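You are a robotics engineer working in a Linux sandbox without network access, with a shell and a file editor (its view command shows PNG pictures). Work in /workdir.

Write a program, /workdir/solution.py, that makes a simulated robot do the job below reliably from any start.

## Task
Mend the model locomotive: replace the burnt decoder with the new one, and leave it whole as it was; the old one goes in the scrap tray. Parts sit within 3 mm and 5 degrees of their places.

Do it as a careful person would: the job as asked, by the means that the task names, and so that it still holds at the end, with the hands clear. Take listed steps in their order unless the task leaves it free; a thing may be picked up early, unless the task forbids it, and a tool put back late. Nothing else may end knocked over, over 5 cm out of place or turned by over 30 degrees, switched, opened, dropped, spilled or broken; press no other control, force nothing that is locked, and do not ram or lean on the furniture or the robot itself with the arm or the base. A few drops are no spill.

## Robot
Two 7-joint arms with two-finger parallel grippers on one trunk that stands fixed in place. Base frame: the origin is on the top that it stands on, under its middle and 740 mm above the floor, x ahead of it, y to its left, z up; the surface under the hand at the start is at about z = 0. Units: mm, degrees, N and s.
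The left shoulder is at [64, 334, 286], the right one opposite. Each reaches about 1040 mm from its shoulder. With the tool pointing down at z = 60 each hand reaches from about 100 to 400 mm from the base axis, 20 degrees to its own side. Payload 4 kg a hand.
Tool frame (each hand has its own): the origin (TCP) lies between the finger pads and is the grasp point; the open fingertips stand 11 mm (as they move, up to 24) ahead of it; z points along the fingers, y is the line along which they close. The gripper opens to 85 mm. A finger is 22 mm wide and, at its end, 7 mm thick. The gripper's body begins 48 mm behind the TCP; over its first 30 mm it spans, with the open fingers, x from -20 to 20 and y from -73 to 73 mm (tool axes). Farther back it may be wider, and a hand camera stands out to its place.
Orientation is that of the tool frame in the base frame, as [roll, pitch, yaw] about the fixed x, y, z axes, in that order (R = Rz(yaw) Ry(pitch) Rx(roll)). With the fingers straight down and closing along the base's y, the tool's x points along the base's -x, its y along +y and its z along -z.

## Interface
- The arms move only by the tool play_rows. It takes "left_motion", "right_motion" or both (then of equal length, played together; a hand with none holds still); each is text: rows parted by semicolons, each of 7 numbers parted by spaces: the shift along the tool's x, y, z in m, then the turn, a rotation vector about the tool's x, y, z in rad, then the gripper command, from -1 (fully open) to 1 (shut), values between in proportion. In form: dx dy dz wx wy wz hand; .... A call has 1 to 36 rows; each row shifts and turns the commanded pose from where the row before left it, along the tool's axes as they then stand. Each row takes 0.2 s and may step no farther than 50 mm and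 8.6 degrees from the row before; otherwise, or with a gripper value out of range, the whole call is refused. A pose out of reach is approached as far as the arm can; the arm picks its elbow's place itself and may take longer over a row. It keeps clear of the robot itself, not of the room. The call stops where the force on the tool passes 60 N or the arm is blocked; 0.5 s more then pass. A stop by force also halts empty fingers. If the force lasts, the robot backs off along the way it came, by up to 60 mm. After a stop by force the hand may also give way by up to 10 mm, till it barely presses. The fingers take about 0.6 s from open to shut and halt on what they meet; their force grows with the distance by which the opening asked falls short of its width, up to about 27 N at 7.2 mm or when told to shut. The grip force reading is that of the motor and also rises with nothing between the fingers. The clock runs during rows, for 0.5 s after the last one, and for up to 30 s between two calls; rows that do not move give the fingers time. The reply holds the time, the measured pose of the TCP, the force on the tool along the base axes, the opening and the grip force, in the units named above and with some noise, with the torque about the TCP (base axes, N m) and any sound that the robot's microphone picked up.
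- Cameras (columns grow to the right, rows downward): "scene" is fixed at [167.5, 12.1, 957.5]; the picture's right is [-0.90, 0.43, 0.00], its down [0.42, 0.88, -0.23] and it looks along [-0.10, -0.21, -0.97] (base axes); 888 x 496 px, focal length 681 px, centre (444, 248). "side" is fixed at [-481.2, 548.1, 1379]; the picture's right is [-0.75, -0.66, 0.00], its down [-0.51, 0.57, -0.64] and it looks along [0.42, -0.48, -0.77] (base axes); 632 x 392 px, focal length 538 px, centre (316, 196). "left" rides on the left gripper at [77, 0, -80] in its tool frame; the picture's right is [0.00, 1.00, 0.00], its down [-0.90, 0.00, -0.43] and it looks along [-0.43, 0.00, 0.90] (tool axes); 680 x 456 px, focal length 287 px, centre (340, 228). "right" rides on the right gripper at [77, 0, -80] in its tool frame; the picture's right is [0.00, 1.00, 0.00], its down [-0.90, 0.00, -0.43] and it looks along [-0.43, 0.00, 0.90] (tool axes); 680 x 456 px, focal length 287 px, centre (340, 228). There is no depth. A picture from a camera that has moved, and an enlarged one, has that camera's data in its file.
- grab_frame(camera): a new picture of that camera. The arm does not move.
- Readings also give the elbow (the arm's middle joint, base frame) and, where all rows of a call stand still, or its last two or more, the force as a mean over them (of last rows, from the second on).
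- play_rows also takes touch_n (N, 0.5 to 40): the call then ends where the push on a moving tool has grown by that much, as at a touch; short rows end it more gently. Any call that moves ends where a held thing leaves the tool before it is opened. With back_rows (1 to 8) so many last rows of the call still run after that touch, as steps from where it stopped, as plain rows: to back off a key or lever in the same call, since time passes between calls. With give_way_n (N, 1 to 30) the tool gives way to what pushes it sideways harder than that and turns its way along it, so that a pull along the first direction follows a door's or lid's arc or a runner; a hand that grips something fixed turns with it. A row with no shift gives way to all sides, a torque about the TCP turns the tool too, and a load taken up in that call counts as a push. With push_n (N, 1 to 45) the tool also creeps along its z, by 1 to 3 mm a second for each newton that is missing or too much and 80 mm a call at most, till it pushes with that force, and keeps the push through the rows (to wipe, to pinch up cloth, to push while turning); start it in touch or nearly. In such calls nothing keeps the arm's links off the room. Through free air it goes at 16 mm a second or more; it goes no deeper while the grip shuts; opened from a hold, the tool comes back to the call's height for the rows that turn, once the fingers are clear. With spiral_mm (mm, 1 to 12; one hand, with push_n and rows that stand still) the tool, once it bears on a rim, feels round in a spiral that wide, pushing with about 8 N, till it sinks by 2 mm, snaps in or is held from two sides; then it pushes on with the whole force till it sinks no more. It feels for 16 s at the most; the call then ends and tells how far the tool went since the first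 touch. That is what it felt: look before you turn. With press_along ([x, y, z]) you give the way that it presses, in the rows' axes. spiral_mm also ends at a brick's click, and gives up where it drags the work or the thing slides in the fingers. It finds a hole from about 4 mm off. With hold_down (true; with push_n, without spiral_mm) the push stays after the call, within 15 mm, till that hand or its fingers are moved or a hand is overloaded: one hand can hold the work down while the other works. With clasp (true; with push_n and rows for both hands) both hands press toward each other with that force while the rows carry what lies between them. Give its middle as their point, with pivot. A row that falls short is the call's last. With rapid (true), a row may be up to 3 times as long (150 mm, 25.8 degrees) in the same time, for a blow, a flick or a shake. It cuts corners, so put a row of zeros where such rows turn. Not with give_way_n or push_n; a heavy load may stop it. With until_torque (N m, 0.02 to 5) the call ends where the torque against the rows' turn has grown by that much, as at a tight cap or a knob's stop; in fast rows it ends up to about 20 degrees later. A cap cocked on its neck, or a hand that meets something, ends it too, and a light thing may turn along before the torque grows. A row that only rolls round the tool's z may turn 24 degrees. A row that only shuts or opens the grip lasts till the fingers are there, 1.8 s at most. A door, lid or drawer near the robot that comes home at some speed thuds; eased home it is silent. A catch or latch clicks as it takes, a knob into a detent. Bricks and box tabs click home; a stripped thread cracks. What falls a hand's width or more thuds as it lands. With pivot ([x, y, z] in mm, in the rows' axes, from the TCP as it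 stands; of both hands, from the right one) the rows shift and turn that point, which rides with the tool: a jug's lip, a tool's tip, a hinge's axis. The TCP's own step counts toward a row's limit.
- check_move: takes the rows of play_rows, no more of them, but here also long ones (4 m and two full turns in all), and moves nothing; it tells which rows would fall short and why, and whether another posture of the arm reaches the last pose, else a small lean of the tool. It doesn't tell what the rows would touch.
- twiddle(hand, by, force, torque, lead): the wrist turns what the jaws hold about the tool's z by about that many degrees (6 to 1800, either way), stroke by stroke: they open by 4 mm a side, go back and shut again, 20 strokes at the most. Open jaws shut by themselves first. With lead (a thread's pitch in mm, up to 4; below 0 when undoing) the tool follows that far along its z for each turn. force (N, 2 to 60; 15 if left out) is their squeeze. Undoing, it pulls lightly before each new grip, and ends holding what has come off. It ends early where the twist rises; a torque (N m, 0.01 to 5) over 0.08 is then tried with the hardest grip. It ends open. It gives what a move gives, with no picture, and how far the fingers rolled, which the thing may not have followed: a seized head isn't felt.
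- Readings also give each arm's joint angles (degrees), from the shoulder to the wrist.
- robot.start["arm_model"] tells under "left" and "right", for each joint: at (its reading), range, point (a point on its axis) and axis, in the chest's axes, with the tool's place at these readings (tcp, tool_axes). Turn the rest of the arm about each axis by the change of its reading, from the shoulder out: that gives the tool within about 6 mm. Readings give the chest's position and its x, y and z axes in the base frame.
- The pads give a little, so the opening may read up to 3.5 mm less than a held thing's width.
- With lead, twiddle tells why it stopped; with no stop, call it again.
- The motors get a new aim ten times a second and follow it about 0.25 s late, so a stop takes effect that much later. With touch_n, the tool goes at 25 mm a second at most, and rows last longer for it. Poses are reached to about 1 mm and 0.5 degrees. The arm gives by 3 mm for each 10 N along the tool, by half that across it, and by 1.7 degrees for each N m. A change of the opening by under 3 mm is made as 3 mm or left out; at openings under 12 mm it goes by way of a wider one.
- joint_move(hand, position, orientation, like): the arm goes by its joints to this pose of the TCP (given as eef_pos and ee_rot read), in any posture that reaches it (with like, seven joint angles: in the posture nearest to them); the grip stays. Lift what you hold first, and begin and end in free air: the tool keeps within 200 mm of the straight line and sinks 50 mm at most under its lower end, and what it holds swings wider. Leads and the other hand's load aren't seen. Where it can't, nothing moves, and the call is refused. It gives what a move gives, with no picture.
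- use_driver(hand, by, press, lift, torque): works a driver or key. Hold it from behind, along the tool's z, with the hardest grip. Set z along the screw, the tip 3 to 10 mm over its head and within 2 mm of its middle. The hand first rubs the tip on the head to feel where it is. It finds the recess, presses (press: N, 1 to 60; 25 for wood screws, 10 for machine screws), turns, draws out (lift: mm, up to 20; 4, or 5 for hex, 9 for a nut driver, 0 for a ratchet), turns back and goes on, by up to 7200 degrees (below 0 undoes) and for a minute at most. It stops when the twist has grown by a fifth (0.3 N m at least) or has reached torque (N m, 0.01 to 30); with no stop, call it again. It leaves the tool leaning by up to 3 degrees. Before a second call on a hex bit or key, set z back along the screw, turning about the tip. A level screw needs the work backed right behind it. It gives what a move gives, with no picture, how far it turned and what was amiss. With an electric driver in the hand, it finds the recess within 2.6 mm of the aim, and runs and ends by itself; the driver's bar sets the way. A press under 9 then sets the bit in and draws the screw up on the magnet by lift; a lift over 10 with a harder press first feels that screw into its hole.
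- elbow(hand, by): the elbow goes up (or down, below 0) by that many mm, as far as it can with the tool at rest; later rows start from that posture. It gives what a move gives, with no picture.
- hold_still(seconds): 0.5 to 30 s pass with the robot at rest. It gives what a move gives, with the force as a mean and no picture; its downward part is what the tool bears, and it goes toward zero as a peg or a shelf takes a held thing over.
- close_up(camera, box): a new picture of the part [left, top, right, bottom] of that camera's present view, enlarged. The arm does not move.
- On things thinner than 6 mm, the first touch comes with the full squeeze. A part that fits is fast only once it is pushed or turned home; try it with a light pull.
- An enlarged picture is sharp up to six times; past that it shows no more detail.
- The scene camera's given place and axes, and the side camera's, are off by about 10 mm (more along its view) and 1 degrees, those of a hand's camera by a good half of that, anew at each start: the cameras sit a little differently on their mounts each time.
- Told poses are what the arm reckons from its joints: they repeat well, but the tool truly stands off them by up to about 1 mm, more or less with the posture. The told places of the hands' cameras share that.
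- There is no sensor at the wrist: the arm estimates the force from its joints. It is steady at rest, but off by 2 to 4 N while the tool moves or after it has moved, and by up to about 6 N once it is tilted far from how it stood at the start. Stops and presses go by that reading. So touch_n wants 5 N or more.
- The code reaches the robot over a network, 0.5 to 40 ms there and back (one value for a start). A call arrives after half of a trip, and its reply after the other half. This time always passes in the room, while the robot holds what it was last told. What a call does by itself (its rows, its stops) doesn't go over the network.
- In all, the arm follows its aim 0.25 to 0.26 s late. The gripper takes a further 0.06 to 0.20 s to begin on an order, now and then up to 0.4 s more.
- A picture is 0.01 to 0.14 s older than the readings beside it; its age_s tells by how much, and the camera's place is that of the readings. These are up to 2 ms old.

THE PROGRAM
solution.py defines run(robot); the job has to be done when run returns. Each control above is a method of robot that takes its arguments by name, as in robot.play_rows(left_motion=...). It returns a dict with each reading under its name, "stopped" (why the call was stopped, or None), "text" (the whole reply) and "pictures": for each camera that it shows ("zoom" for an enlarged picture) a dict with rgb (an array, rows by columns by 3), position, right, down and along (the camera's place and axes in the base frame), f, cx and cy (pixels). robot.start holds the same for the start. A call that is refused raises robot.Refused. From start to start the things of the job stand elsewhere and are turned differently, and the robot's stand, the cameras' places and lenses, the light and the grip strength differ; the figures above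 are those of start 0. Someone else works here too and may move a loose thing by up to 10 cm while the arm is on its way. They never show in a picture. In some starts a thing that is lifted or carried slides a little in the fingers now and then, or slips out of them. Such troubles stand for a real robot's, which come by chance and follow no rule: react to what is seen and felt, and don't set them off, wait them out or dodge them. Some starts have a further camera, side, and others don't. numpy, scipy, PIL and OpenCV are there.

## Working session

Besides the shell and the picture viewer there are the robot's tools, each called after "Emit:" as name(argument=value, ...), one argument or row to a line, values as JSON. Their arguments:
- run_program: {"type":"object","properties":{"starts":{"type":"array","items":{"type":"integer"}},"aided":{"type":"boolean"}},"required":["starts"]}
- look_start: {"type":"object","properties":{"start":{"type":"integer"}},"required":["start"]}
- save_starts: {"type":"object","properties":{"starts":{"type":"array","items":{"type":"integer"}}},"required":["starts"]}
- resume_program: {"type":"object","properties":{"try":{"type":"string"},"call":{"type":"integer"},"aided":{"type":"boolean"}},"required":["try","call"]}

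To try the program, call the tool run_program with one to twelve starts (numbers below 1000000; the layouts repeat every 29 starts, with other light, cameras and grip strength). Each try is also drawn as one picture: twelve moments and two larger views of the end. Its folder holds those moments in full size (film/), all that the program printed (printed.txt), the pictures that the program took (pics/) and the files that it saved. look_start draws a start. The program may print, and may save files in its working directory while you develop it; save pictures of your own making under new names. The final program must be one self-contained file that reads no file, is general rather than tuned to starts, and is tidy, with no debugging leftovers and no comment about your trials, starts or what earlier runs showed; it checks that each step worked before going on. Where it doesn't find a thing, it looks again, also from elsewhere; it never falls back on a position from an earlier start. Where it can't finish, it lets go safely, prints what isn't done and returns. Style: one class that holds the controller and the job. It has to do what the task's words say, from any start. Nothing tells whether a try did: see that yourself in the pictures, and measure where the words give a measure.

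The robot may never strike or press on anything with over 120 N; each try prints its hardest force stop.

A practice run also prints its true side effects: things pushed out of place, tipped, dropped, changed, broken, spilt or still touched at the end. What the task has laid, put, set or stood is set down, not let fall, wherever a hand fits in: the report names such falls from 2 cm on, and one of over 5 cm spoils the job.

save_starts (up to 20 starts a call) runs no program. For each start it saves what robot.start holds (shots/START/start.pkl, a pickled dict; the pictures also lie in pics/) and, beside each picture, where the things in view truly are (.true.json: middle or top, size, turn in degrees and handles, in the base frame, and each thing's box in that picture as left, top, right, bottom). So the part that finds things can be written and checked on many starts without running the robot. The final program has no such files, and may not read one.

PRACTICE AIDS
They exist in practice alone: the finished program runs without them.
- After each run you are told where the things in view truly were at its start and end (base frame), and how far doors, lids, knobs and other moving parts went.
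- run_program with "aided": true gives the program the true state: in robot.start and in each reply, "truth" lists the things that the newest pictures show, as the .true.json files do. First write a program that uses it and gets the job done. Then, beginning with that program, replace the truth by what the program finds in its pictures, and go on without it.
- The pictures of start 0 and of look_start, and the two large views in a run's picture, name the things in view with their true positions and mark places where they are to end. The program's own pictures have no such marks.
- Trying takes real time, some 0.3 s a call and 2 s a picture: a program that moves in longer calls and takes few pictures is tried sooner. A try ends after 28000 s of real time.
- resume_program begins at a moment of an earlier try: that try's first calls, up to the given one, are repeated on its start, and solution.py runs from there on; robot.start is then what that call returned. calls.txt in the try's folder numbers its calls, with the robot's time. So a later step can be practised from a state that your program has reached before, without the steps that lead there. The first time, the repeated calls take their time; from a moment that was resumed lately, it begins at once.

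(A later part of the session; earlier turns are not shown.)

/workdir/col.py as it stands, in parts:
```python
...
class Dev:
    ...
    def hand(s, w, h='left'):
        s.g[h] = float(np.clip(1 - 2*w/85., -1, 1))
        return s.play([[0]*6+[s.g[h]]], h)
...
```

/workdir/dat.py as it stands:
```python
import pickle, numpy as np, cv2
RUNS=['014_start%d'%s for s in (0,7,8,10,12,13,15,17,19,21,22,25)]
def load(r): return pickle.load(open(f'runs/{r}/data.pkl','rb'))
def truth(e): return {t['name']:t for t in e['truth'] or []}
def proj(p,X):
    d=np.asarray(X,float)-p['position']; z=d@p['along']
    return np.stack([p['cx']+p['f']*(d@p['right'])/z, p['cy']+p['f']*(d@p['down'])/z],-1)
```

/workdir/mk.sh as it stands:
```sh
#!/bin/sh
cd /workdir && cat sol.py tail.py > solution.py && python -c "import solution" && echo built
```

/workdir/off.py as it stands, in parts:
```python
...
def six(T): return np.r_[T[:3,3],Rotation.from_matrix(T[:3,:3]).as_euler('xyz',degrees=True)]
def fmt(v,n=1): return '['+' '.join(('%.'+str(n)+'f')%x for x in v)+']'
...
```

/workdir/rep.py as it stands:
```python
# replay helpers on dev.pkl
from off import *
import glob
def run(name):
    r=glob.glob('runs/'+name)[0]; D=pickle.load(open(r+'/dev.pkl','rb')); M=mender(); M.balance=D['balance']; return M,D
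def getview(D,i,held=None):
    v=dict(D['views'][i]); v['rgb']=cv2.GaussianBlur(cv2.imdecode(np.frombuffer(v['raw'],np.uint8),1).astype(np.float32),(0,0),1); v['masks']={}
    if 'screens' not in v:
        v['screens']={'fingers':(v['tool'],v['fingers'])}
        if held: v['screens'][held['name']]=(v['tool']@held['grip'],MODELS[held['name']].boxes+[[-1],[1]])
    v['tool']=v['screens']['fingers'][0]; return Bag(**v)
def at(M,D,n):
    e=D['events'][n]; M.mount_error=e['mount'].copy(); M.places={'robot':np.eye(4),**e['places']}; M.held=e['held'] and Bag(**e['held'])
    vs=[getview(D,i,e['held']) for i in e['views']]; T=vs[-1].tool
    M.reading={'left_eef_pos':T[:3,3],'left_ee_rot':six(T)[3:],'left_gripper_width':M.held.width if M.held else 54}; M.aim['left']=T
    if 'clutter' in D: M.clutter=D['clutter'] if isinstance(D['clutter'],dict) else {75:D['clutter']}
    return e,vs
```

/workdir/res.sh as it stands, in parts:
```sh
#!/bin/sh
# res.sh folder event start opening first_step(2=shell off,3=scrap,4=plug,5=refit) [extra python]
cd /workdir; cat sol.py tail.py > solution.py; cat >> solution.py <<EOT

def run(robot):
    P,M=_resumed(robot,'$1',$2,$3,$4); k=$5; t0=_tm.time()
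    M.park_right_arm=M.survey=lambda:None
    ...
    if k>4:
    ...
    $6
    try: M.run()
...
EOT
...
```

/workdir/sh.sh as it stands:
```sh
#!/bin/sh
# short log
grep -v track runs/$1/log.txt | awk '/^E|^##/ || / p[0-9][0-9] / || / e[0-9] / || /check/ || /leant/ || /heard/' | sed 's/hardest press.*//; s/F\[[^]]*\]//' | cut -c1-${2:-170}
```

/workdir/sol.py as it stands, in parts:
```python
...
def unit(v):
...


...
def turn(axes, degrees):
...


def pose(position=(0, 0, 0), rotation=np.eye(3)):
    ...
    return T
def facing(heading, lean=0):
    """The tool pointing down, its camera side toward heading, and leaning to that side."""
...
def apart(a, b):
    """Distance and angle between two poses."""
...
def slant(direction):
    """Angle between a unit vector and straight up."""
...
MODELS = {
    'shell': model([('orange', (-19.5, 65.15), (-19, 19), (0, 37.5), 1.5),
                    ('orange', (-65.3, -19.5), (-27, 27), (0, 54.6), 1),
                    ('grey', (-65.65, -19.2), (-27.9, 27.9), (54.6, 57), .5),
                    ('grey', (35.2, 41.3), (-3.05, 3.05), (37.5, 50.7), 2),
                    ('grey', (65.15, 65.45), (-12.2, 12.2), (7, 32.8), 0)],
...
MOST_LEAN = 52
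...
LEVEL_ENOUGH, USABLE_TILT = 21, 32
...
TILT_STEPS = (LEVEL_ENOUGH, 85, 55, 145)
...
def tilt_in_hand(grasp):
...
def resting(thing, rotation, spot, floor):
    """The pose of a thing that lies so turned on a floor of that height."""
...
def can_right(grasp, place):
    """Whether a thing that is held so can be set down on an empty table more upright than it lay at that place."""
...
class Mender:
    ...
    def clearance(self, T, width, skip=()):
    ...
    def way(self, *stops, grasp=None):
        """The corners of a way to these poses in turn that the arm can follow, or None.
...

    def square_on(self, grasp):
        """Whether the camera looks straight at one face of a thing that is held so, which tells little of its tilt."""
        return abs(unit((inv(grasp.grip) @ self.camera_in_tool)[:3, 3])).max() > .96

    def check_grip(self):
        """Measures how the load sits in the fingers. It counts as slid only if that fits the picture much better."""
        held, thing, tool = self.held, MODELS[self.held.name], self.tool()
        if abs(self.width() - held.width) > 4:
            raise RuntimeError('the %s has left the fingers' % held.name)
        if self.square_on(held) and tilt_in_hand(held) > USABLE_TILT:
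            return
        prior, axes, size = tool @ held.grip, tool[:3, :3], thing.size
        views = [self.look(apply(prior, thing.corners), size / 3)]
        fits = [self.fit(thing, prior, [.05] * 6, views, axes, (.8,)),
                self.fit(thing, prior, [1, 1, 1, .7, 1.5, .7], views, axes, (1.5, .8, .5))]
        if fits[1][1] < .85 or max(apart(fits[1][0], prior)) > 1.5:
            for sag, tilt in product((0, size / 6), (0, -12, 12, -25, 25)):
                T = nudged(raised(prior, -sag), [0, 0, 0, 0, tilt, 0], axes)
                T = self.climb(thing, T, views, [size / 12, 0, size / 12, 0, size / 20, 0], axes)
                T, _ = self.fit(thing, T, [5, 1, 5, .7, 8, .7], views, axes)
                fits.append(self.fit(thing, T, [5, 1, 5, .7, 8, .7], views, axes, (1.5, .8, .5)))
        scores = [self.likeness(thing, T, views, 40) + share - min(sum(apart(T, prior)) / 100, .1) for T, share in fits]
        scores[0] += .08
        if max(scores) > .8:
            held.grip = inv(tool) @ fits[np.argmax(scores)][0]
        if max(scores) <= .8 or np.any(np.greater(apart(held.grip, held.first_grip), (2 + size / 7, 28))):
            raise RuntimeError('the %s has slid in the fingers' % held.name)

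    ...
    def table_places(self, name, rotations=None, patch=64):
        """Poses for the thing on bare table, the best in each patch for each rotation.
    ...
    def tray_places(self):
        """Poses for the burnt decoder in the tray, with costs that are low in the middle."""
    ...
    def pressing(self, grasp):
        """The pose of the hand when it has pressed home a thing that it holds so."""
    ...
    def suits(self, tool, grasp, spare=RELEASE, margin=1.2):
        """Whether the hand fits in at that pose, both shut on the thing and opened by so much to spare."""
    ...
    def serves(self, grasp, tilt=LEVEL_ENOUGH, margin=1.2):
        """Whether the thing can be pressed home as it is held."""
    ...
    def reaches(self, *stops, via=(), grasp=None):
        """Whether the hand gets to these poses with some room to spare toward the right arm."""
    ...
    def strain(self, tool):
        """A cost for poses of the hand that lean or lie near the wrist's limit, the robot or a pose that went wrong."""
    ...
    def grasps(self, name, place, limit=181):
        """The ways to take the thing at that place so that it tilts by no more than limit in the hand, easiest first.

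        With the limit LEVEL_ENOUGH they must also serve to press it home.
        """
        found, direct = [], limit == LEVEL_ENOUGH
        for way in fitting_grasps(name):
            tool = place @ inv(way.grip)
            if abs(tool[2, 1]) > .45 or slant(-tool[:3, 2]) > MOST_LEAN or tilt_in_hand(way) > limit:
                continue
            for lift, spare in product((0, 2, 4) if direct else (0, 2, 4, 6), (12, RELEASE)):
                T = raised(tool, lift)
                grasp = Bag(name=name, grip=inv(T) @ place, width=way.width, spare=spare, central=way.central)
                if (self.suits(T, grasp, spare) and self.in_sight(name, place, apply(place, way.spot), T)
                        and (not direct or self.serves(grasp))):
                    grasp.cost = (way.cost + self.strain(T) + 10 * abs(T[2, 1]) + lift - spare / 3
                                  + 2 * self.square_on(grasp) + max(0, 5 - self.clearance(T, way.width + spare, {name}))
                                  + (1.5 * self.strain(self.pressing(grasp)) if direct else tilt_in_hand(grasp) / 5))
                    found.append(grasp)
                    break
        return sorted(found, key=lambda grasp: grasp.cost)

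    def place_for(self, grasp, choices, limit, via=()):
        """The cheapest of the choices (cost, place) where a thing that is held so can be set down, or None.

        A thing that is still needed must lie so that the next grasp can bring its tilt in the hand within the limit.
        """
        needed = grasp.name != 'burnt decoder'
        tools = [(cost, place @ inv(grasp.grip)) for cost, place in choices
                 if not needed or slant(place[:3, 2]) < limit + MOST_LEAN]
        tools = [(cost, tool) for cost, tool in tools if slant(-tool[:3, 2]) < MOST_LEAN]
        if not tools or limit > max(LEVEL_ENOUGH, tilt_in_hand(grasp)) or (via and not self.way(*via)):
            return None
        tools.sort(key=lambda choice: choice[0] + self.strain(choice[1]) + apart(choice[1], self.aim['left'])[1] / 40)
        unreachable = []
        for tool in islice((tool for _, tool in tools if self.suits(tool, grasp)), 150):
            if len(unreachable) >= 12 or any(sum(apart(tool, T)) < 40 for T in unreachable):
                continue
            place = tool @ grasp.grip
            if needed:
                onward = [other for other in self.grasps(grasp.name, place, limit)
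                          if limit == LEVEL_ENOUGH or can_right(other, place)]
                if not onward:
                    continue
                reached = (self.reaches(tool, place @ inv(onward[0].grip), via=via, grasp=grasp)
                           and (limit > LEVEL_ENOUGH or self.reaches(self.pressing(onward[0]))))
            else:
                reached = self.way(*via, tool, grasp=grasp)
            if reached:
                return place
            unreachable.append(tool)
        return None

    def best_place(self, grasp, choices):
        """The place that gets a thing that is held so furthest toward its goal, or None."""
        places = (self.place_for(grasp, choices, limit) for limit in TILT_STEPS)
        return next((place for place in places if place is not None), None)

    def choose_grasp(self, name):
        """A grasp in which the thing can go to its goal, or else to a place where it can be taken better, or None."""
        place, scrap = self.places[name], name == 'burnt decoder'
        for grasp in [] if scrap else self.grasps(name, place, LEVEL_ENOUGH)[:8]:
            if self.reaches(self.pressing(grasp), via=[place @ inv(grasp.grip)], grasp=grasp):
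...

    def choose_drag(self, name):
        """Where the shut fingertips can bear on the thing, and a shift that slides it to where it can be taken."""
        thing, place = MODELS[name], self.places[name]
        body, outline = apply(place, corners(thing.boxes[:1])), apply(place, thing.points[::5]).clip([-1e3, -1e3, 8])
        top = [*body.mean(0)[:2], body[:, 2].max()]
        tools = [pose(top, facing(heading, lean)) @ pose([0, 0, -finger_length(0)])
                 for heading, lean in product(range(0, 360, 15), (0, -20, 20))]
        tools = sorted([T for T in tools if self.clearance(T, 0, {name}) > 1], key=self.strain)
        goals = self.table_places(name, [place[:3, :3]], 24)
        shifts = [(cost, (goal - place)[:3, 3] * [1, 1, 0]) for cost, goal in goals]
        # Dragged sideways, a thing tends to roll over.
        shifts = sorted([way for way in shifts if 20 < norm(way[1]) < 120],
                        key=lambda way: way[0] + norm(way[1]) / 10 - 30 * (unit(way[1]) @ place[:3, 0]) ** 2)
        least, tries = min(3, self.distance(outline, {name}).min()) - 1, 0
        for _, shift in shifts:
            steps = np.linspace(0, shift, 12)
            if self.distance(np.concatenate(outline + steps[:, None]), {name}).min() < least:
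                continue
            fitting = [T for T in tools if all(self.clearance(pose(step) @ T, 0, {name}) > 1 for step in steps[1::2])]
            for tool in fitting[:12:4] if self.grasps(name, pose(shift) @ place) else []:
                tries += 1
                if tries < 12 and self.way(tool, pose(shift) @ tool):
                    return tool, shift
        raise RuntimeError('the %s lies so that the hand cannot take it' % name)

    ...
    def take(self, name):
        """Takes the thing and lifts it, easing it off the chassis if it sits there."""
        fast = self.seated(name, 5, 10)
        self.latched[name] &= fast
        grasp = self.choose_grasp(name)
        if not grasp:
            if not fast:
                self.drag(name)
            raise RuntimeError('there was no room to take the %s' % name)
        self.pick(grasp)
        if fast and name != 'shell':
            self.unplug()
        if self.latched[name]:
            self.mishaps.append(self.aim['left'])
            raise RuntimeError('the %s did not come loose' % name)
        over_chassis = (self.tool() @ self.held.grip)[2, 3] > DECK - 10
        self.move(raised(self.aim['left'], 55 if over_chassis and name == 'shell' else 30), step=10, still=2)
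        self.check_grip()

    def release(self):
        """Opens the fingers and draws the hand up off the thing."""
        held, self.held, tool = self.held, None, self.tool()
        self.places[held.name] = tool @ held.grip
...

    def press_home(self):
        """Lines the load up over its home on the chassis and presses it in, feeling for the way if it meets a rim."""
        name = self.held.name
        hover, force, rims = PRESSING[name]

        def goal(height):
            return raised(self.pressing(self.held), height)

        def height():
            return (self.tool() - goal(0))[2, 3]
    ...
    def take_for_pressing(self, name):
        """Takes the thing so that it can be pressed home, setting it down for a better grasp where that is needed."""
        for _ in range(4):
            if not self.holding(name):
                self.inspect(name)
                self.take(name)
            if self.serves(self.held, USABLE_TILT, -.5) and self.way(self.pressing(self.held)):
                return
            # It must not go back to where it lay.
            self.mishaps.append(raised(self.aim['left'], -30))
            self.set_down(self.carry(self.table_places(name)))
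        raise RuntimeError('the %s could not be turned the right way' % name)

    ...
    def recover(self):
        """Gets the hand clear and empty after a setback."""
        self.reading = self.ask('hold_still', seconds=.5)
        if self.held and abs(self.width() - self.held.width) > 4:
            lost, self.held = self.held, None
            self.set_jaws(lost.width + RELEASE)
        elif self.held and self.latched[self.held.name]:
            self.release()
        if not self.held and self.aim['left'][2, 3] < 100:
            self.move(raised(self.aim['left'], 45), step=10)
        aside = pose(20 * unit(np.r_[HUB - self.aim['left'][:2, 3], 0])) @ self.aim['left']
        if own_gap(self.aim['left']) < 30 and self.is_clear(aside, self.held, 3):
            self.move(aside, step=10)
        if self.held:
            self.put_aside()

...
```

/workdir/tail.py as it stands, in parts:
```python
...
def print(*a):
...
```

```bash
cd /workdir; cat > t66.py <<'E'
from rep import *
import warnings; warnings.simplefilter('ignore')
M,D=run('070_start274'); name='new decoder'
e,vs=at(M,D,34); M.overviews=[getview(D,i) for i in (26,27,28)]; M.way=lambda *a,**k:True; M.latched={k:False for k in M.latched}
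ch=M.table_places(name); g=M.held
print('tilt',tilt_in_hand(g),len(ch))
for limit in TILT_STEPS:
    tools=[(c,q@inv(g.grip),q) for c,q in ch if slant(q[:3,2])<limit+52]
    tools=[t for t in tools if slant(-t[1][:3,2])<52]; tools.sort(key=lambda t:t[0]+M.strain(t[1]))
    ok=[t for t in tools if M.suits(t[1],g)]
    print(limit,len(tools),len(ok), {round(slant(t[2][:3,2])) for t in tools},{round(slant(t[2][:3,2])) for t in ok}, tools and (fmt(six(tools[0][1]),0), M.clearance(tools[0][1],30,{name}),M.clearance(tools[0][1],37,{name})))
e,vs=at(M,D,31); M.places[name]=e['T']; M.held=None
g=M.choose_grasp(name); print(fmt(six(g.grip@pose(rotation=facing(0)))), g.spare)
p=M.best_place(g,M.table_places(name)); print(fmt(six(p)), fmt(six(p@inv(g.grip))), M.clearance(p@inv(g.grip),30,{name}),M.clearance(p@inv(g.grip),37,{name}))
for o in M.grasps(name,e['T']): print(o.width, fmt(six(o.grip@pose(rotation=facing(0)))), round(o.cost,1), can_right(o,e['T']))
E
python t66.py
```

```text
tilt 70.15343956129357 10692
21 1302 0 {42} set() ('[232 -30 27 180 -28 -90]', np.float64(1.1349123197715265), np.float64(1.7284136793272715))
85 2606 0 {42, 90} set() ('[232 -30 27 180 -28 -90]', np.float64(1.1349123197715265), np.float64(1.7284136793272715))
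55 2606 0 {42, 90} set() ('[232 -30 27 180 -28 -90]', np.float64(1.1349123197715265), np.float64(1.7284136793272715))
145 2606 0 {42, 90} set() ('[232 -30 27 180 -28 -90]', np.float64(1.1349123197715265), np.float64(1.7284136793272715))
[-3.3 -0.0 19.3 -70.0 -0.0 90.0] 12
[232.0 -36.0 8.4 -42.0 0.0 180.0] [232.0 -29.8 27.1 180.0 -28.0 -90.0] 1.457225898543701 2.0601434698115284
30 [-3.4 0.0 18.8 -80.0 0.0 90.0] 14.9 False
30 [3.4 -0.0 18.8 -80.0 0.0 -90.0] 14.9 False
30 [-3.3 -0.0 19.3 -70.0 -0.0 90.0] 15.5 True
30 [3.3 -0.0 19.3 -70.0 0.0 -90.0] 15.5 True
30 [-3.0 0.0 24.9 -60.0 0.0 90.0] 16.0 True
30 [3.5 -0.0 18.2 -90.0 0.0 -90.0] 16.0 False
30 [-3.5 0.0 18.2 -90.0 -0.0 90.0] 16.0 False
30 [-3.3 0.0 24.3 -70.0 -0.0 90.0] 16.3 True
30 [-2.0 0.0 21.6 -60.0 0.0 90.0] 16.7 True
30 [-3.4 0.0 23.8 -80.0 0.0 90.0] 17.3 True
30 [3.4 0.0 23.8 -80.0 0.0 -90.0] 17.3 True
30 [3.0 0.0 24.9 -60.0 0.0 -90.0] 18.0 True
30 [3.3 0.0 24.3 -70.0 0.0 -90.0] 18.3 True
30 [2.0 -0.0 21.6 -60.0 0.0 -90.0] 18.7 True
30 [-3.4 0.0 17.5 -100.0 0.0 90.0] 19.0 False
30 [3.4 0.0 17.5 -100.0 0.0 -90.0] 19.0 False
30 [3.5 0.0 23.2 -90.0 0.0 -90.0] 19.0 False
30 [-3.5 0.0 23.2 -90.0 -0.0 90.0] 19.0 True
30 [-3.4 0.0 22.5 -100.0 0.0 90.0] 21.4 False
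30 [3.4 0.0 22.5 -100.0 0.0 -90.0] 21.4 False
30 [-3.3 0.0 17.0 -110.0 -0.0 90.0] 23.7 False
30 [3.3 0.0 17.0 -110.0 0.0 -90.0] 23.7 False
30 [-3.3 0.0 22.0 -110.0 -0.0 90.0] 24.4 False
30 [3.3 -0.0 22.0 -110.0 0.0 -90.0] 24.4 False
30 [2.7 -0.0 25.4 -50.0 0.0 -90.0] 26.5 True
30 [0.1 -0.0 23.5 -50.0 0.0 -90.0] 27.3 True
30 [3.0 0.0 21.4 -120.0 0.0 -90.0] 28.1 False
30 [4.0 -0.0 18.1 -120.0 0.0 -90.0] 28.8 False
30 [-3.0 0.0 21.4 -120.0 0.0 90.0] 30.1 False
30 [-4.0 0.0 18.1 -120.0 0.0 90.0] 30.8 False
30 [-2.3 -0.0 24.7 -40.0 0.0 -90.0] 32.5 True
30 [-2.3 -0.0 29.7 -40.0 0.0 -90.0] 34.1 True
30 [-2.7 0.0 20.9 -130.0 0.0 90.0] 35.5 False
30 [2.7 0.0 20.9 -130.0 0.0 -90.0] 36.1 False
30 [-5.3 0.0 19.0 -130.0 0.0 90.0] 36.4 False
30 [5.3 -0.0 19.0 -130.0 0.0 -90.0] 36.9 False
30 [-2.2 0.0 20.5 -140.0 -0.0 90.0] 42.1 False
30 [-5.3 0.0 18.0 -140.0 -0.0 90.0] 42.3 False
```

```bash
cd /workdir; cp sol.py sol_h.py; python - <<'E'
s=open('sol.py').read()
old=s[s.index("    def place_for(self"):s.index("    def choose_drag(self")]
new='''    def place_for(self, grasp, choices, limit, via=()):
        """The cheapest of the choices (cost, place) where a thing that is held so can be set down, or None.

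        With a limit it must lie so that the next grasp can bring its tilt in the hand within that. A thing that has
        yet to be taken (via leads to it) needs more room, as it may sit a little differently in the hand.
        """
        tools = [(cost, place @ inv(grasp.grip)) for cost, place in choices
                 if not limit or slant(place[:3, 2]) < limit + MOST_LEAN]
        tools = [(cost, tool) for cost, tool in tools if slant(-tool[:3, 2]) < MOST_LEAN]
        if not tools or limit > max(LEVEL_ENOUGH, tilt_in_hand(grasp)) or (via and not self.way(*via)):
            return None
        tools.sort(key=lambda choice: choice[0] + self.strain(choice[1]) + apart(choice[1], self.aim['left'])[1] / 40)
        unreachable = []
        for tool in islice((tool for _, tool in tools if self.suits(tool, grasp, margin=1.2 if via else .2)), 150):
            if len(unreachable) >= 12 or any(sum(apart(tool, T)) < 40 for T in unreachable):
                continue
            place = tool @ grasp.grip
            if limit:
                onward = [other for other in self.grasps(grasp.name, place, limit)
                          if limit == LEVEL_ENOUGH or can_right(other, place)]
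                if not onward:
                    continue
                reached = (self.reaches(tool, place @ inv(onward[0].grip), via=via, grasp=grasp)
                           and (limit > LEVEL_ENOUGH or self.reaches(self.pressing(onward[0]))))
            else:
                reached = self.way(*via, tool, grasp=grasp)
            if reached:
                return place
            unreachable.append(tool)
        return None

    def best_place(self, grasp, choices):
        """The place that gets a thing that is held so furthest toward its goal, else any that has room, or None."""
        limits = (0,) if grasp.name == 'burnt decoder' else (*TILT_STEPS, 0)
        places = (self.place_for(grasp, choices, limit) for limit in limits)
        return next((place for place in places if place is not None), None)

    def choose_grasp(self, name):
        """A grasp in which the thing can go to its goal, or else to a place where it can be taken better, or None."""
        place, scrap = self.places[name], name == 'burnt decoder'
        for grasp in [] if scrap else self.grasps(name, place, LEVEL_ENOUGH)[:8]:
            if self.reaches(self.pressing(grasp), via=[place @ inv(grasp.grip)], grasp=grasp):
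                return grasp
        choices = self.tray_places() if scrap else self.table_places(name)
        others = [grasp for grasp in self.grasps(name, place) if grasp.central or not self.latched[name]]
        for limit, grasp in product((0,) if scrap else TILT_STEPS, others[:40]):
            if self.place_for(grasp, choices, limit, [place @ inv(grasp.grip)]) is not None:
                return grasp
        return None

'''
s=s.replace(old,new); open('sol.py','w').write(s)
E
cat off.py | head -20
cat > t67.py <<'E'
from rep import *
import warnings; warnings.simplefilter('ignore')
r='061_start268'; name='new decoder'
M,D=run(r); n=[i for i,e in enumerate(D['events']) if e['name']=='new decoder' and e['what']=='search' and 'shell' in e['places'] and e['places']['shell'][2,3]<20][0]
e,vs=at(M,D,n); M.overviews=[getview(D,i) for i in (0,1,2)]; M.held=None
M.way=lambda *a,**k:True; M.latched={k:False for k in M.latched}
for k,v in M.places.items(): print(k,fmt(six(v),0))
P=resting(MODELS[name],turn('z',246)@MODELS[name].rests[5],(223,26),0); M.places[name]=P
g=M.choose_grasp(name); p=M.best_place(g,M.table_places(name)); M.places[name]=p; ch=M.table_places(name)
print(fmt(six(p),0))
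for g in M.grasps(name,p):
    print('grasp',g.width,round(tilt_in_hand(g)),fmt(six(p@inv(g.grip)),0),can_right(g,p),end=' ')
    for limit in TILT_STEPS:
        tools=[(c,q@inv(g.grip),q) for c,q in ch if slant(q[:3,2])<limit+52]
        tools=[t for t in tools if slant(-t[1][:3,2])<52]; tools.sort(key=lambda t:t[0]+M.strain(t[1]))
        if can_right(g,p):
            ok=[t for t in tools if M.suits(t[1],g)]
            print(limit,len(tools),len(ok),end=' | ')
    print()
E
python t67.py
```

```text
# offline harness on the collected pictures
import sys, time, pickle, numpy as np, cv2
from dat import load, truth, RUNS
from sol import *
def six(T): return np.r_[T[:3,3],Rotation.from_matrix(T[:3,:3]).as_euler('xyz',degrees=True)]
def fmt(v,n=1): return '['+' '.join(('%.'+str(n)+'f')%x for x in v)+']'
START=pickle.load(open('shots/0/start.pkl','rb'))
def mender(): return Mender(Bag(start=START,Refused=ValueError))
def V(M,e): M.reading=e['o']; M.aim['left']=M.tool(); return M.view(e['pic'])
def draw(M,thing,T,view,reach=.6,label='',crop=True):
    im=np.ascontiguousarray(view.rgb[:,:,::-1].clip(0,255).astype(np.uint8)); m=M.match_edges(thing,T,view,reach)
    local=inv(M.camera(view))@T; allp=project(view,local,thing.corners)[0]; k=1;o=np.zeros(2)
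    if crop:
        lo,hi=allp.min(0).clip(0,view.size),allp.max(0).clip(0,view.size); c=(lo+hi)/2; k=max(1,min(4,(view.size/(hi-lo+60)).min())); o=c-view.size/k/2
    im=cv2.warpAffine(im,np.array([[k,0,-o[0]*k],[0,k,-o[1]*k]],float),(680,456),flags=cv2.INTER_CUBIC)
    P=lambda u:tuple(int(round(a*8)) for a in np.clip((u-o)*k,-3000,3000))
    for b in allp.reshape(-1,8,2):
        for i in range(8):
            for j in (1,2,4):
                if not i&j: cv2.line(im,P(b[i]),P(b[i|j]),(0,255,0),1,cv2.LINE_AA,3)
robot [0 0 0 0 0 0]
leaflet [236 -276 0 0 27 0]
chassis [181 -219 51 0 -0 -90]
pad [160 -54 0 0 0 92]
tray [68 -117 0 0 0 6]
new decoder [179 20 13 2 1 -151]
shell [96 42 5 0 0 -105]
burnt decoder [68 -116 14 -0 0 -84]
[240 20 11 180 0 45]
grasp 18 180 [240 20 26 -180 0 -135] False 
grasp 18 180 [240 20 26 180 0 45] False 
grasp 18 170 [238 18 28 -180 10 -135] False 
grasp 18 170 [238 18 28 180 -10 45] False 
grasp 18 160 [235 15 29 -180 20 -135] False 
grasp 18 160 [235 15 29 180 -20 45] False 
grasp 18 150 [233 13 29 180 30 -135] False 
grasp 30 160 [246 14 29 180 -20 135] False 
grasp 18 150 [233 13 29 180 -30 45] False 
grasp 18 170 [242 22 32 -180 -10 -135] False 
grasp 30 170 [242 18 27 180 -10 135] False 
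grasp 30 170 [243 17 30 180 -10 135] False 
grasp 18 140 [231 11 27 180 -40 45] False 
grasp 30 160 [244 16 28 180 -20 135] False 
grasp 18 130 [230 10 25 180 -50 45] True 21 0 0 | 85 1189 35 | 55 1189 35 | 145 2165 84 | 
```

```bash
cd /workdir; cat >> t67.py <<'E'
g=[g for g in M.grasps(name,p) if can_right(g,p)][0]
tools=[(c,q@inv(g.grip),q) for c,q in ch if slant(q[:3,2])<137]
tools=[t for t in tools if slant(-t[1][:3,2])<52]; tools.sort(key=lambda t:t[0]+M.strain(t[1]))
print(fmt(six(g.grip@pose(rotation=facing(0)))))
for t in [t for t in tools if M.suits(t[1],g)][:35]:
    print(fmt(six(t[2]),0),fmt(six(t[1]),0),[(o.width,round(tilt_in_hand(o)),int(can_right(o,t[2]))) for o in M.grasps(name,t[2],85)][:8])
E
python t67.py | tail -36 | cut -c1-200
```

```text
[-1.9 -0.0 20.4 180.0 -50.0 0.0]
[232 28 15 -45 90 0] [222 18 29 -180 40 -135] [(18, 80, 0), (18, 70, 0)]
[232 28 15 -60 90 0] [225 15 29 -180 40 -120] [(18, 80, 0), (18, 70, 0)]
[256 20 15 -30 90 0] [243 13 29 -180 40 -150] []
[256 20 15 -45 90 0] [246 10 29 -180 40 -135] []
[224 -4 15 -45 90 0] [214 -14 29 -180 40 -135] [(18, 80, 0), (18, 80, 0), (18, 70, 0)]
[256 -4 15 -30 90 0] [243 -11 29 -180 40 -150] [(18, 80, 0), (18, 70, 0), (18, 80, 0)]
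[-8 -180 15 -180 90 0] [7 -180 29 180 40 0] [(18, 80, 0)]
[400 44 15 -135 90 0] [410 34 29 180 40 -45] []
[408 44 15 -150 90 0] [421 37 29 180 40 -30] []
[144 4 15 -180 90 0] [159 4 29 180 40 0] [(18, 80, 0)]
[-16 156 15 30 90 0] [-29 163 29 180 40 150] [(18, 60, 0), (18, 50, 0)]
[-8 -172 15 -165 90 0] [6 -176 29 180 40 -15] [(18, 80, 0), (18, 80, 0)]
[-16 156 15 15 90 0] [-30 160 29 180 40 165] [(18, 50, 0)]
[40 116 15 15 90 0] [26 120 29 180 40 165] [(18, 70, 0), (18, 60, 0)]
[256 -4 15 -15 90 0] [242 -8 29 -180 40 -165] [(18, 60, 0), (18, 60, 0)]
[-8 -196 15 -180 90 0] [7 -196 29 180 40 0] [(18, 80, 0)]
[-16 -84 15 -75 90 0] [-20 -98 29 -180 40 -105] []
[56 164 15 -0 90 0] [41 164 29 -180 40 -180] []
[448 52 15 -135 90 0] [458 42 29 180 40 -45] []
[448 52 15 -120 90 0] [455 39 29 180 40 -60] []
[448 52 15 -150 90 0] [461 45 29 180 40 -30] []
[-16 156 15 -0 90 0] [-31 156 29 -180 40 -180] []
[-8 -196 15 -165 90 0] [6 -200 29 180 40 -15] [(18, 80, 0), (18, 80, 0)]
[384 -4 15 -165 90 0] [398 -8 29 180 40 -15] [(18, 60, 0), (18, 60, 0)]
[384 -4 15 -180 90 0] [399 -4 29 180 40 0] []
[384 -4 15 165 90 0] [398 -0 29 180 40 15] []
[392 68 15 -135 90 0] [402 58 29 180 40 -45] []
[88 -460 15 150 90 0] [101 -453 29 180 40 30] []
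[56 -500 15 135 90 0] [66 -490 29 180 40 45] []
[56 -516 15 135 90 0] [66 -506 29 180 40 45] []
[88 -516 15 135 90 0] [98 -506 29 180 40 45] []
[136 -516 15 120 90 0] [143 -503 29 180 40 60] []
[88 -516 15 45 90 0] [78 -506 29 180 40 135] []
[136 -516 15 105 90 0] [140 -502 29 180 40 75] []
[80 -516 15 120 90 0] [87 -503 29 180 40 60] []
```

```bash
cd /workdir; python - <<'E'
s=open('sol.py').read()
old=s[s.index("    def square_on(self"):s.index("    def check_grip(self")]
new='''    def square_on(self, grip):
        """Whether a thing that is held so tilts to face the camera squarely; a picture then says little of its tilt."""
        return slant(-grip[:3, 2]) > 25 and abs(unit((inv(grip) @ self.camera_in_tool)[:3, 3])).max() > .96

'''
s=s.replace(old,new)
s=s.replace("        if self.square_on(held) and tilt_in_hand(held) > USABLE_TILT:\n","        if self.square_on(held.first_grip):\n")
old=s[s.index("                    grasp.cost = (way.cost"):s.index("                    found.append(grasp)")]
new='''                    cramped = max(0, 5 - self.clearance(T, way.width + spare, {name}))
                    onward = 1.5 * self.strain(self.pressing(grasp)) if direct else tilt_in_hand(grasp) / 5
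                    grasp.cost = (way.cost + self.strain(T) + 10 * abs(T[2, 1]) + lift - spare / 3
                                  + 2 * self.square_on(grasp.grip) + cramped + onward)
'''
s=s.replace(old,new)
old='''            if self.serves(self.held, USABLE_TILT, -.5) and self.way(self.pressing(self.held)):
                return
'''
new='''            held = self.held
            if not self.square_on(held.first_grip) and self.serves(held, USABLE_TILT, -.5):
                if self.way(self.pressing(held)):
                    return
'''
new='''            if (not self.square_on(self.held.first_grip) and self.serves(self.held, USABLE_TILT, -.5)
                    and self.way(self.pressing(self.held))):
                return
'''
assert old in s; s=s.replace(old,new)
open('sol.py','w').write(s)
E
awk 'length>120' sol.py; grep -n square_on sol.py; python t66.py 2>&1 | head -6
cat >> t66.py <<'E'
e,vs=at(M,D,34); p=M.best_place(M.held,M.table_places(name)); print('held now ->',fmt(six(p)))
E
python t66.py | tail -1; cat runs/070_start274/calls.txt | sed -n 195,202p | cut -c1-150; ./sh.sh 070_start276 | grep -B6 -A6 Setback | cut -c1-200
```

```text
871:    def square_on(self, grip):
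880:        if self.square_on(held.first_grip):
997:                                  + 2 * self.square_on(grasp.grip) + cramped + onward)
1311:            if (not self.square_on(self.held.first_grip) and self.serves(self.held, USABLE_TILT, -.5)
tilt 70.15343956129357 10692
21 1302 0 {42} set() ('[232 -30 27 180 -28 -90]', np.float64(1.1349123197715265), np.float64(1.7284136793272715))
85 2606 0 {42, 90} set() ('[232 -30 27 180 -28 -90]', np.float64(1.1349123197715265), np.float64(1.7284136793272715))
55 2606 0 {42, 90} set() ('[232 -30 27 180 -28 -90]', np.float64(1.1349123197715265), np.float64(1.7284136793272715))
145 2606 0 {42, 90} set() ('[232 -30 27 180 -28 -90]', np.float64(1.1349123197715265), np.float64(1.7284136793272715))
[-3.3 -0.0 19.3 -70.0 -0.0 90.0] 12
held now -> [232.0 -44.0 8.4 -42.0 0.0 105.0]
195 277.7 s play_rows
196 277.7 s close_up
197 278.7 s play_rows
198 279.9 s play_rows
199 281.6 s play_rows
200 281.6 s close_up
201 288.9 s hold_still
202 306.0 s hold_still
174   t257 p23 [178.6 -148.9 138.8] [179.7 -0.3 -89.7]  w38.1 e-26/632  
E34 board chassis [178.6 -220.0 49.8 0.0 0.1 -89.8] v[36] share 1.00 truth [179.0, -219.0, 46.0] y-90.0 t0
E35 grip shell [177.4 -155.9 100.4 0.2 -24.4 -89.0] v[37] in hand [6.8 1.0 38.5 0.5 24.1 -0.6] truth [178.0, -141.0, 126.0] y-90.0 t25
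177   check left hand would fall short: row 3, 4 (row 3: the arm would meet the other arm; short by 36.0 mm and 0.0 degrees; another posture of the arm reaches the last p
178   check left hand would fall short: row 5, 6 (row 5: the arm would meet the other arm; short by 36.0 mm and 0.0 degrees; another posture of the arm reaches the last p
179   t262 p11 [180.7 -227.7 152.2] [179.3 24.0 -90.9]  w38.1 e-12/463  left hand out of reach, approached as far as the arm can: row 8 (row 8: the arm would meet the oth
## Setback: the arm fell short of its aim
185   t273 p27 [152.1 29.4 104.4] [179.4 24.2 -0.6]  w38.1 e-68/646  
186   t279 p24 [153.2 29.0 38.0] [179.4 24.3 -0.6]  w38.1 e-68/607 T10 
196   t289 p14 [151.7 27.3 147.1] [-180.0 0.0 -90.3]  w54.1 e-27/691  
E36 search shell [139.8 29.1 -0.4 1.2 0.1 -0.5] v[38, 39] like 0.92 cpu 4 truth [141.0, 29.0, 29.0] y-1.0 t0
## pick shell w38 tool [143 28 26 -179 0 -1]
201   t298 p15 [142.5 27.2 86.4] [-178.8 0.1 -0.5]  w50.0 e-92/658  
```

```bash
cd /workdir; ./sh.sh 070_start279 | sed -n '/Done: putting the burnt/,$p' | cut -c1-190 | head -60;  ./sh.sh 070_start279 | grep -n Setback
```

```text
## Done: putting the burnt decoder in the scrap tray
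127   t194 p14 [242.8 -43.3 113.8] [180.0 -0.2 -80.7]  w54.0 e-32/653  
E22 search new decoder [244.6 -41.7 10.8 0.1 -0.4 -99.0] v[25, 26] like 0.87 cpu 3 truth [244.0, -43.0, 10.0] y-99.0 t0
## pick new decoder w18 tool [245 -42 33 -180 -0 -99]
E25 grip new decoder [245.3 -41.3 39.9 0.1 -0.6 -98.8] v[29] in hand [-0.5 -0.0 22.8 -0.5 -0.1 -0.0] truth [245.0, -43.0, 40.0] y-99.0 t1
143   t208 p13 [234.5 -71.2 101.0] [-179.4 -0.5 -97.3]  w0.0 e-23/642  stopped in row 4 (left hand): the held thing left the tool; the commanded pose is now the measured 
## Setback: stopped in row 4 (left hand): the held thing left the tool; the commanded pose is now the measured one
148   t215 p13 [199.5 -149.8 399.5] [179.8 0.2 179.8]  w54.0 e21/660  
151   t218 p14 [169.7 -150.5 379.7] [179.9 0.1 -90.2]  w54.0 e-8/666  
154   t221 p14 [170.2 -100.3 379.7] [179.9 0.2 -0.1]  w54.0 e-33/684  
E26 search new decoder [247.6 -41.4 11.3 43.3 6.6 -98.6] v[30, 31, 32] like 0.70 cpu 13 truth [244.0, -43.0, 10.0] y-99.0 t0
158   t237 p10 [248.4 -44.3 115.5] [179.9 0.2 -0.2]  w54.0 e-58/648  
162   t240 p14 [248.7 -44.6 115.8] [-180.0 0.0 -90.2]  w54.0 e9/654  
E27 search new decoder [244.9 -42.1 11.1 -0.2 -0.3 -98.8] v[33, 34] like 0.89 cpu 3 truth [244.0, -43.0, 10.0] y-99.0 t0
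## pick new decoder w18 tool [245 -42 33 180 -0 -99]
E30 grip new decoder [245.2 -41.9 40.7 -0.7 -0.3 -98.7] v[37] in hand [-0.2 -0.1 21.2 -0.3 -0.1 0.1] truth [245.0, -43.0, 41.0] y-98.0 t1
178   t257 p12 [181.2 -223.9 144.5] [180.0 0.1 -90.2]  w18.0 e7/594  
E31 board chassis [181.7 -219.6 51.1 0.0 0.2 -89.8] v[38] share 0.99 truth [180.0, -220.0, 46.0] y-90.0 t0
E32 grip new decoder [181.3 -223.7 123.3 -0.3 0.1 -90.2] v[39] in hand [-0.2 -0.1 21.2 -0.3 -0.0 0.0] truth [181.0, -225.0, 123.0] y-90.0 t1
E33 grip new decoder [181.9 -239.9 91.2 0.2 0.2 -89.7] v[40] in hand [-0.2 -0.1 21.2 -0.3 -0.0 0.0] truth [181.0, -241.0, 91.0] y-90.0 t2
186   t263 p11 [180.7 -240.4 91.2] [-179.5 0.2 -89.7]  w18.0 e6/565 T6 stopped in row 9 (left hand): the force on the tool changed by as much as was asked; the commanded 
187   t272 p3 [181.0 -240.1 85.0] [179.9 -0.6 -89.6]  w18.0 e9/564  the left tool went since the first touch: [0.2, 0.5, -6.0] | heard: snap | stopped in row 3 (left hand
199   t284 p14 [181.1 -243.7 164.8] [179.8 0.1 0.3]  w54.0 e-46/584  
E34 search new decoder [181.3 -240.4 64.3 -0.1 -0.2 -89.3] v[41, 42] like 0.88 cpu 4 truth [180.0, -241.0, 64.0] y-90.0 t0
E35 board chassis [181.5 -220.0 50.9 -0.3 -0.1 -89.8] v[41, 42] share 0.91 truth [180.0, -221.0, 46.0] y-90.0 t0
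## Done: plugging the new decoder in
207   t294 p14 [189.4 32.9 148.1] [-179.8 0.1 -89.3]  w54.0 e0/691  
E36 search shell [181.6 33.4 0.3 0.6 -0.1 2.4] v[43, 44] like 0.91 cpu 4 truth [181.0, 32.0, 29.0] y2.0 t0
## pick shell w38 tool [184 33 27 -179 -0 2]
212   t303 p15 [184.3 32.2 88.2] [-179.5 -0.4 2.3]  w50.0 e-51/667  
215   t308 p17 [184.9 32.7 27.3] [-179.8 -0.1 2.6]  w50.0 e-40/635 T9 
E39 grip shell [182.2 33.3 30.7 0.1 0.2 2.4] v[47] in hand [-3.0 0.3 25.8 -0.1 -0.3 0.2] truth [181.0, 33.0, 59.0] y2.0 t0
225   t319 p23 [181.7 -151.3 137.4] [179.9 -0.3 -89.3]  w38.2 e-0/631  
E40 board chassis [181.5 -219.8 50.1 0.0 0.1 -89.8] v[48] share 1.00 truth [180.0, -221.0, 46.0] y-90.0 t0
E41 grip shell [181.9 -147.6 111.4 -0.2 0.1 -89.4] v[49] in hand [-3.8 -0.3 26.0 -0.1 -0.4 0.1] truth [181.0, -148.0, 140.0] y-89.0 t0
E42 grip shell [181.5 -220.3 81.0 0.3 0.3 -89.5] v[50] in hand [-3.8 -0.4 26.0 -0.1 -0.4 0.1] truth [180.0, -221.0, 109.0] y-90.0 t0
233   t327 p13 [181.1 -224.0 78.2] [-179.8 -0.1 -89.4]  w38.2 e-3/570 T6 
234   t330 p13 [181.1 -224.1 77.1] [-179.9 -0.1 -89.4]  w38.2 e-2/569 T30 heard: snap
245   t342 p14 [182.1 -229.3 198.1] [-179.8 0.0 0.5]  w54.0 e-53/598  
E43 search shell [181.9 -220.4 51.5 0.3 0.2 -89.4] v[51, 52] like 0.91 cpu 2 truth [180.0, -220.0, 79.0] y-89.0 t0
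## Done: putting the shell back on
248   t347 p14 [170.4 -150.3 379.3] [179.9 0.2 -89.8]  w54.0 e-4/666  
23:## Setback: stopped in row 21 (left hand): the held thing left the tool; the commanded pose is now the measured one
51:## Setback: stopped in row 4 (left hand): the held thing left the tool; the commanded pose is now the measured one
```

```bash
cd /workdir; python - <<'E'
s=open('sol.py').read()
old='''            if (not self.square_on(self.held.first_grip) and self.serves(self.held, USABLE_TILT, -.5)
                    and self.way(self.pressing(self.held))):
                return
'''
new='''            if self.can_press():
                return
'''
assert old in s; s=s.replace(old,new)
old='''    def press_home(self):
'''
new='''    def can_press(self):
        """Whether the load can be brought over its home and pressed in as it now sits in the fingers."""
        held = self.held
        return (not self.square_on(held.first_grip) and self.serves(held, USABLE_TILT, -.5)
                and self.way(self.pressing(held)) is not None)

    def press_home(self):
'''
s=s.replace(old,new)
old='''                self.check_grip()
                if max(apart(self.tool(), goal(hover + 18))) < 4:
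'''
new='''                self.check_grip()
                if max(apart(self.held.grip, self.held.first_grip)) > 4 and not self.can_press():
                    raise RuntimeError('the %s has slid too far to be pressed home' % name)
                if max(apart(self.tool(), goal(hover + 18))) < 4:
'''
assert old in s; s=s.replace(old,new)
open('sol.py','w').write(s)
E
awk 'length>120' sol.py; ./res.sh 070_start274 34 274 0 4
```

```text
built
```

Emit:
resume_program(
  try="070_start274",
  call=199,
  aided=true,
)

```text
start 274: the program ran to its end; ended at 450 s after 114 calls; force stops 0; side effects: none; picture: runs/071_start274/film.png
truly, at the start (base frame, mm): new decoder middle [254.0, -288.0, 10.0], turned 112.0 degrees; locomotive shell middle [180.0, -219.0, 79.0], turned -90.0 degrees; scrap top [75.0, -128.0, 4.0], turned -82.0 degrees; locomotive leaflet middle [415.0, -275.0, 133.0], turned -93.0 degrees; wiring chart middle [469.0, 295.0, 145.0], turned -90.0 degrees; locomotive chassis middle [180.0, -220.0, 46.0], turned -90.0 degrees
truly, at the end (base frame, mm): new decoder middle [180.0, -240.0, 64.0], turned -90.0 degrees; locomotive shell middle [180.0, -219.0, 79.0], turned -90.0 degrees; burnt decoder middle [76.0, -128.0, 14.0], turned -81.0 degrees; scrap top [75.0, -128.0, 4.0], turned -82.0 degrees; locomotive chassis middle [180.0, -220.0, 46.0], turned -90.0 degrees; antistatic pad middle [160.0, -55.0, 6.0], turned -90.0 degrees; scrap tray middle [75.0, -128.0, 11.0], turned -82.0 degrees; locomotive leaflet middle [415.0, -275.0, 133.0], turned -93.0 degrees; blue plug middle [178.0, 80.0, 7.0], turned -90.0 degrees
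calls 114 checks 30 pics 21 sim 450 real 287
```

```bash
cd /workdir; cp sol.py sol_i.py; ./mk.sh
```

```text
built
```

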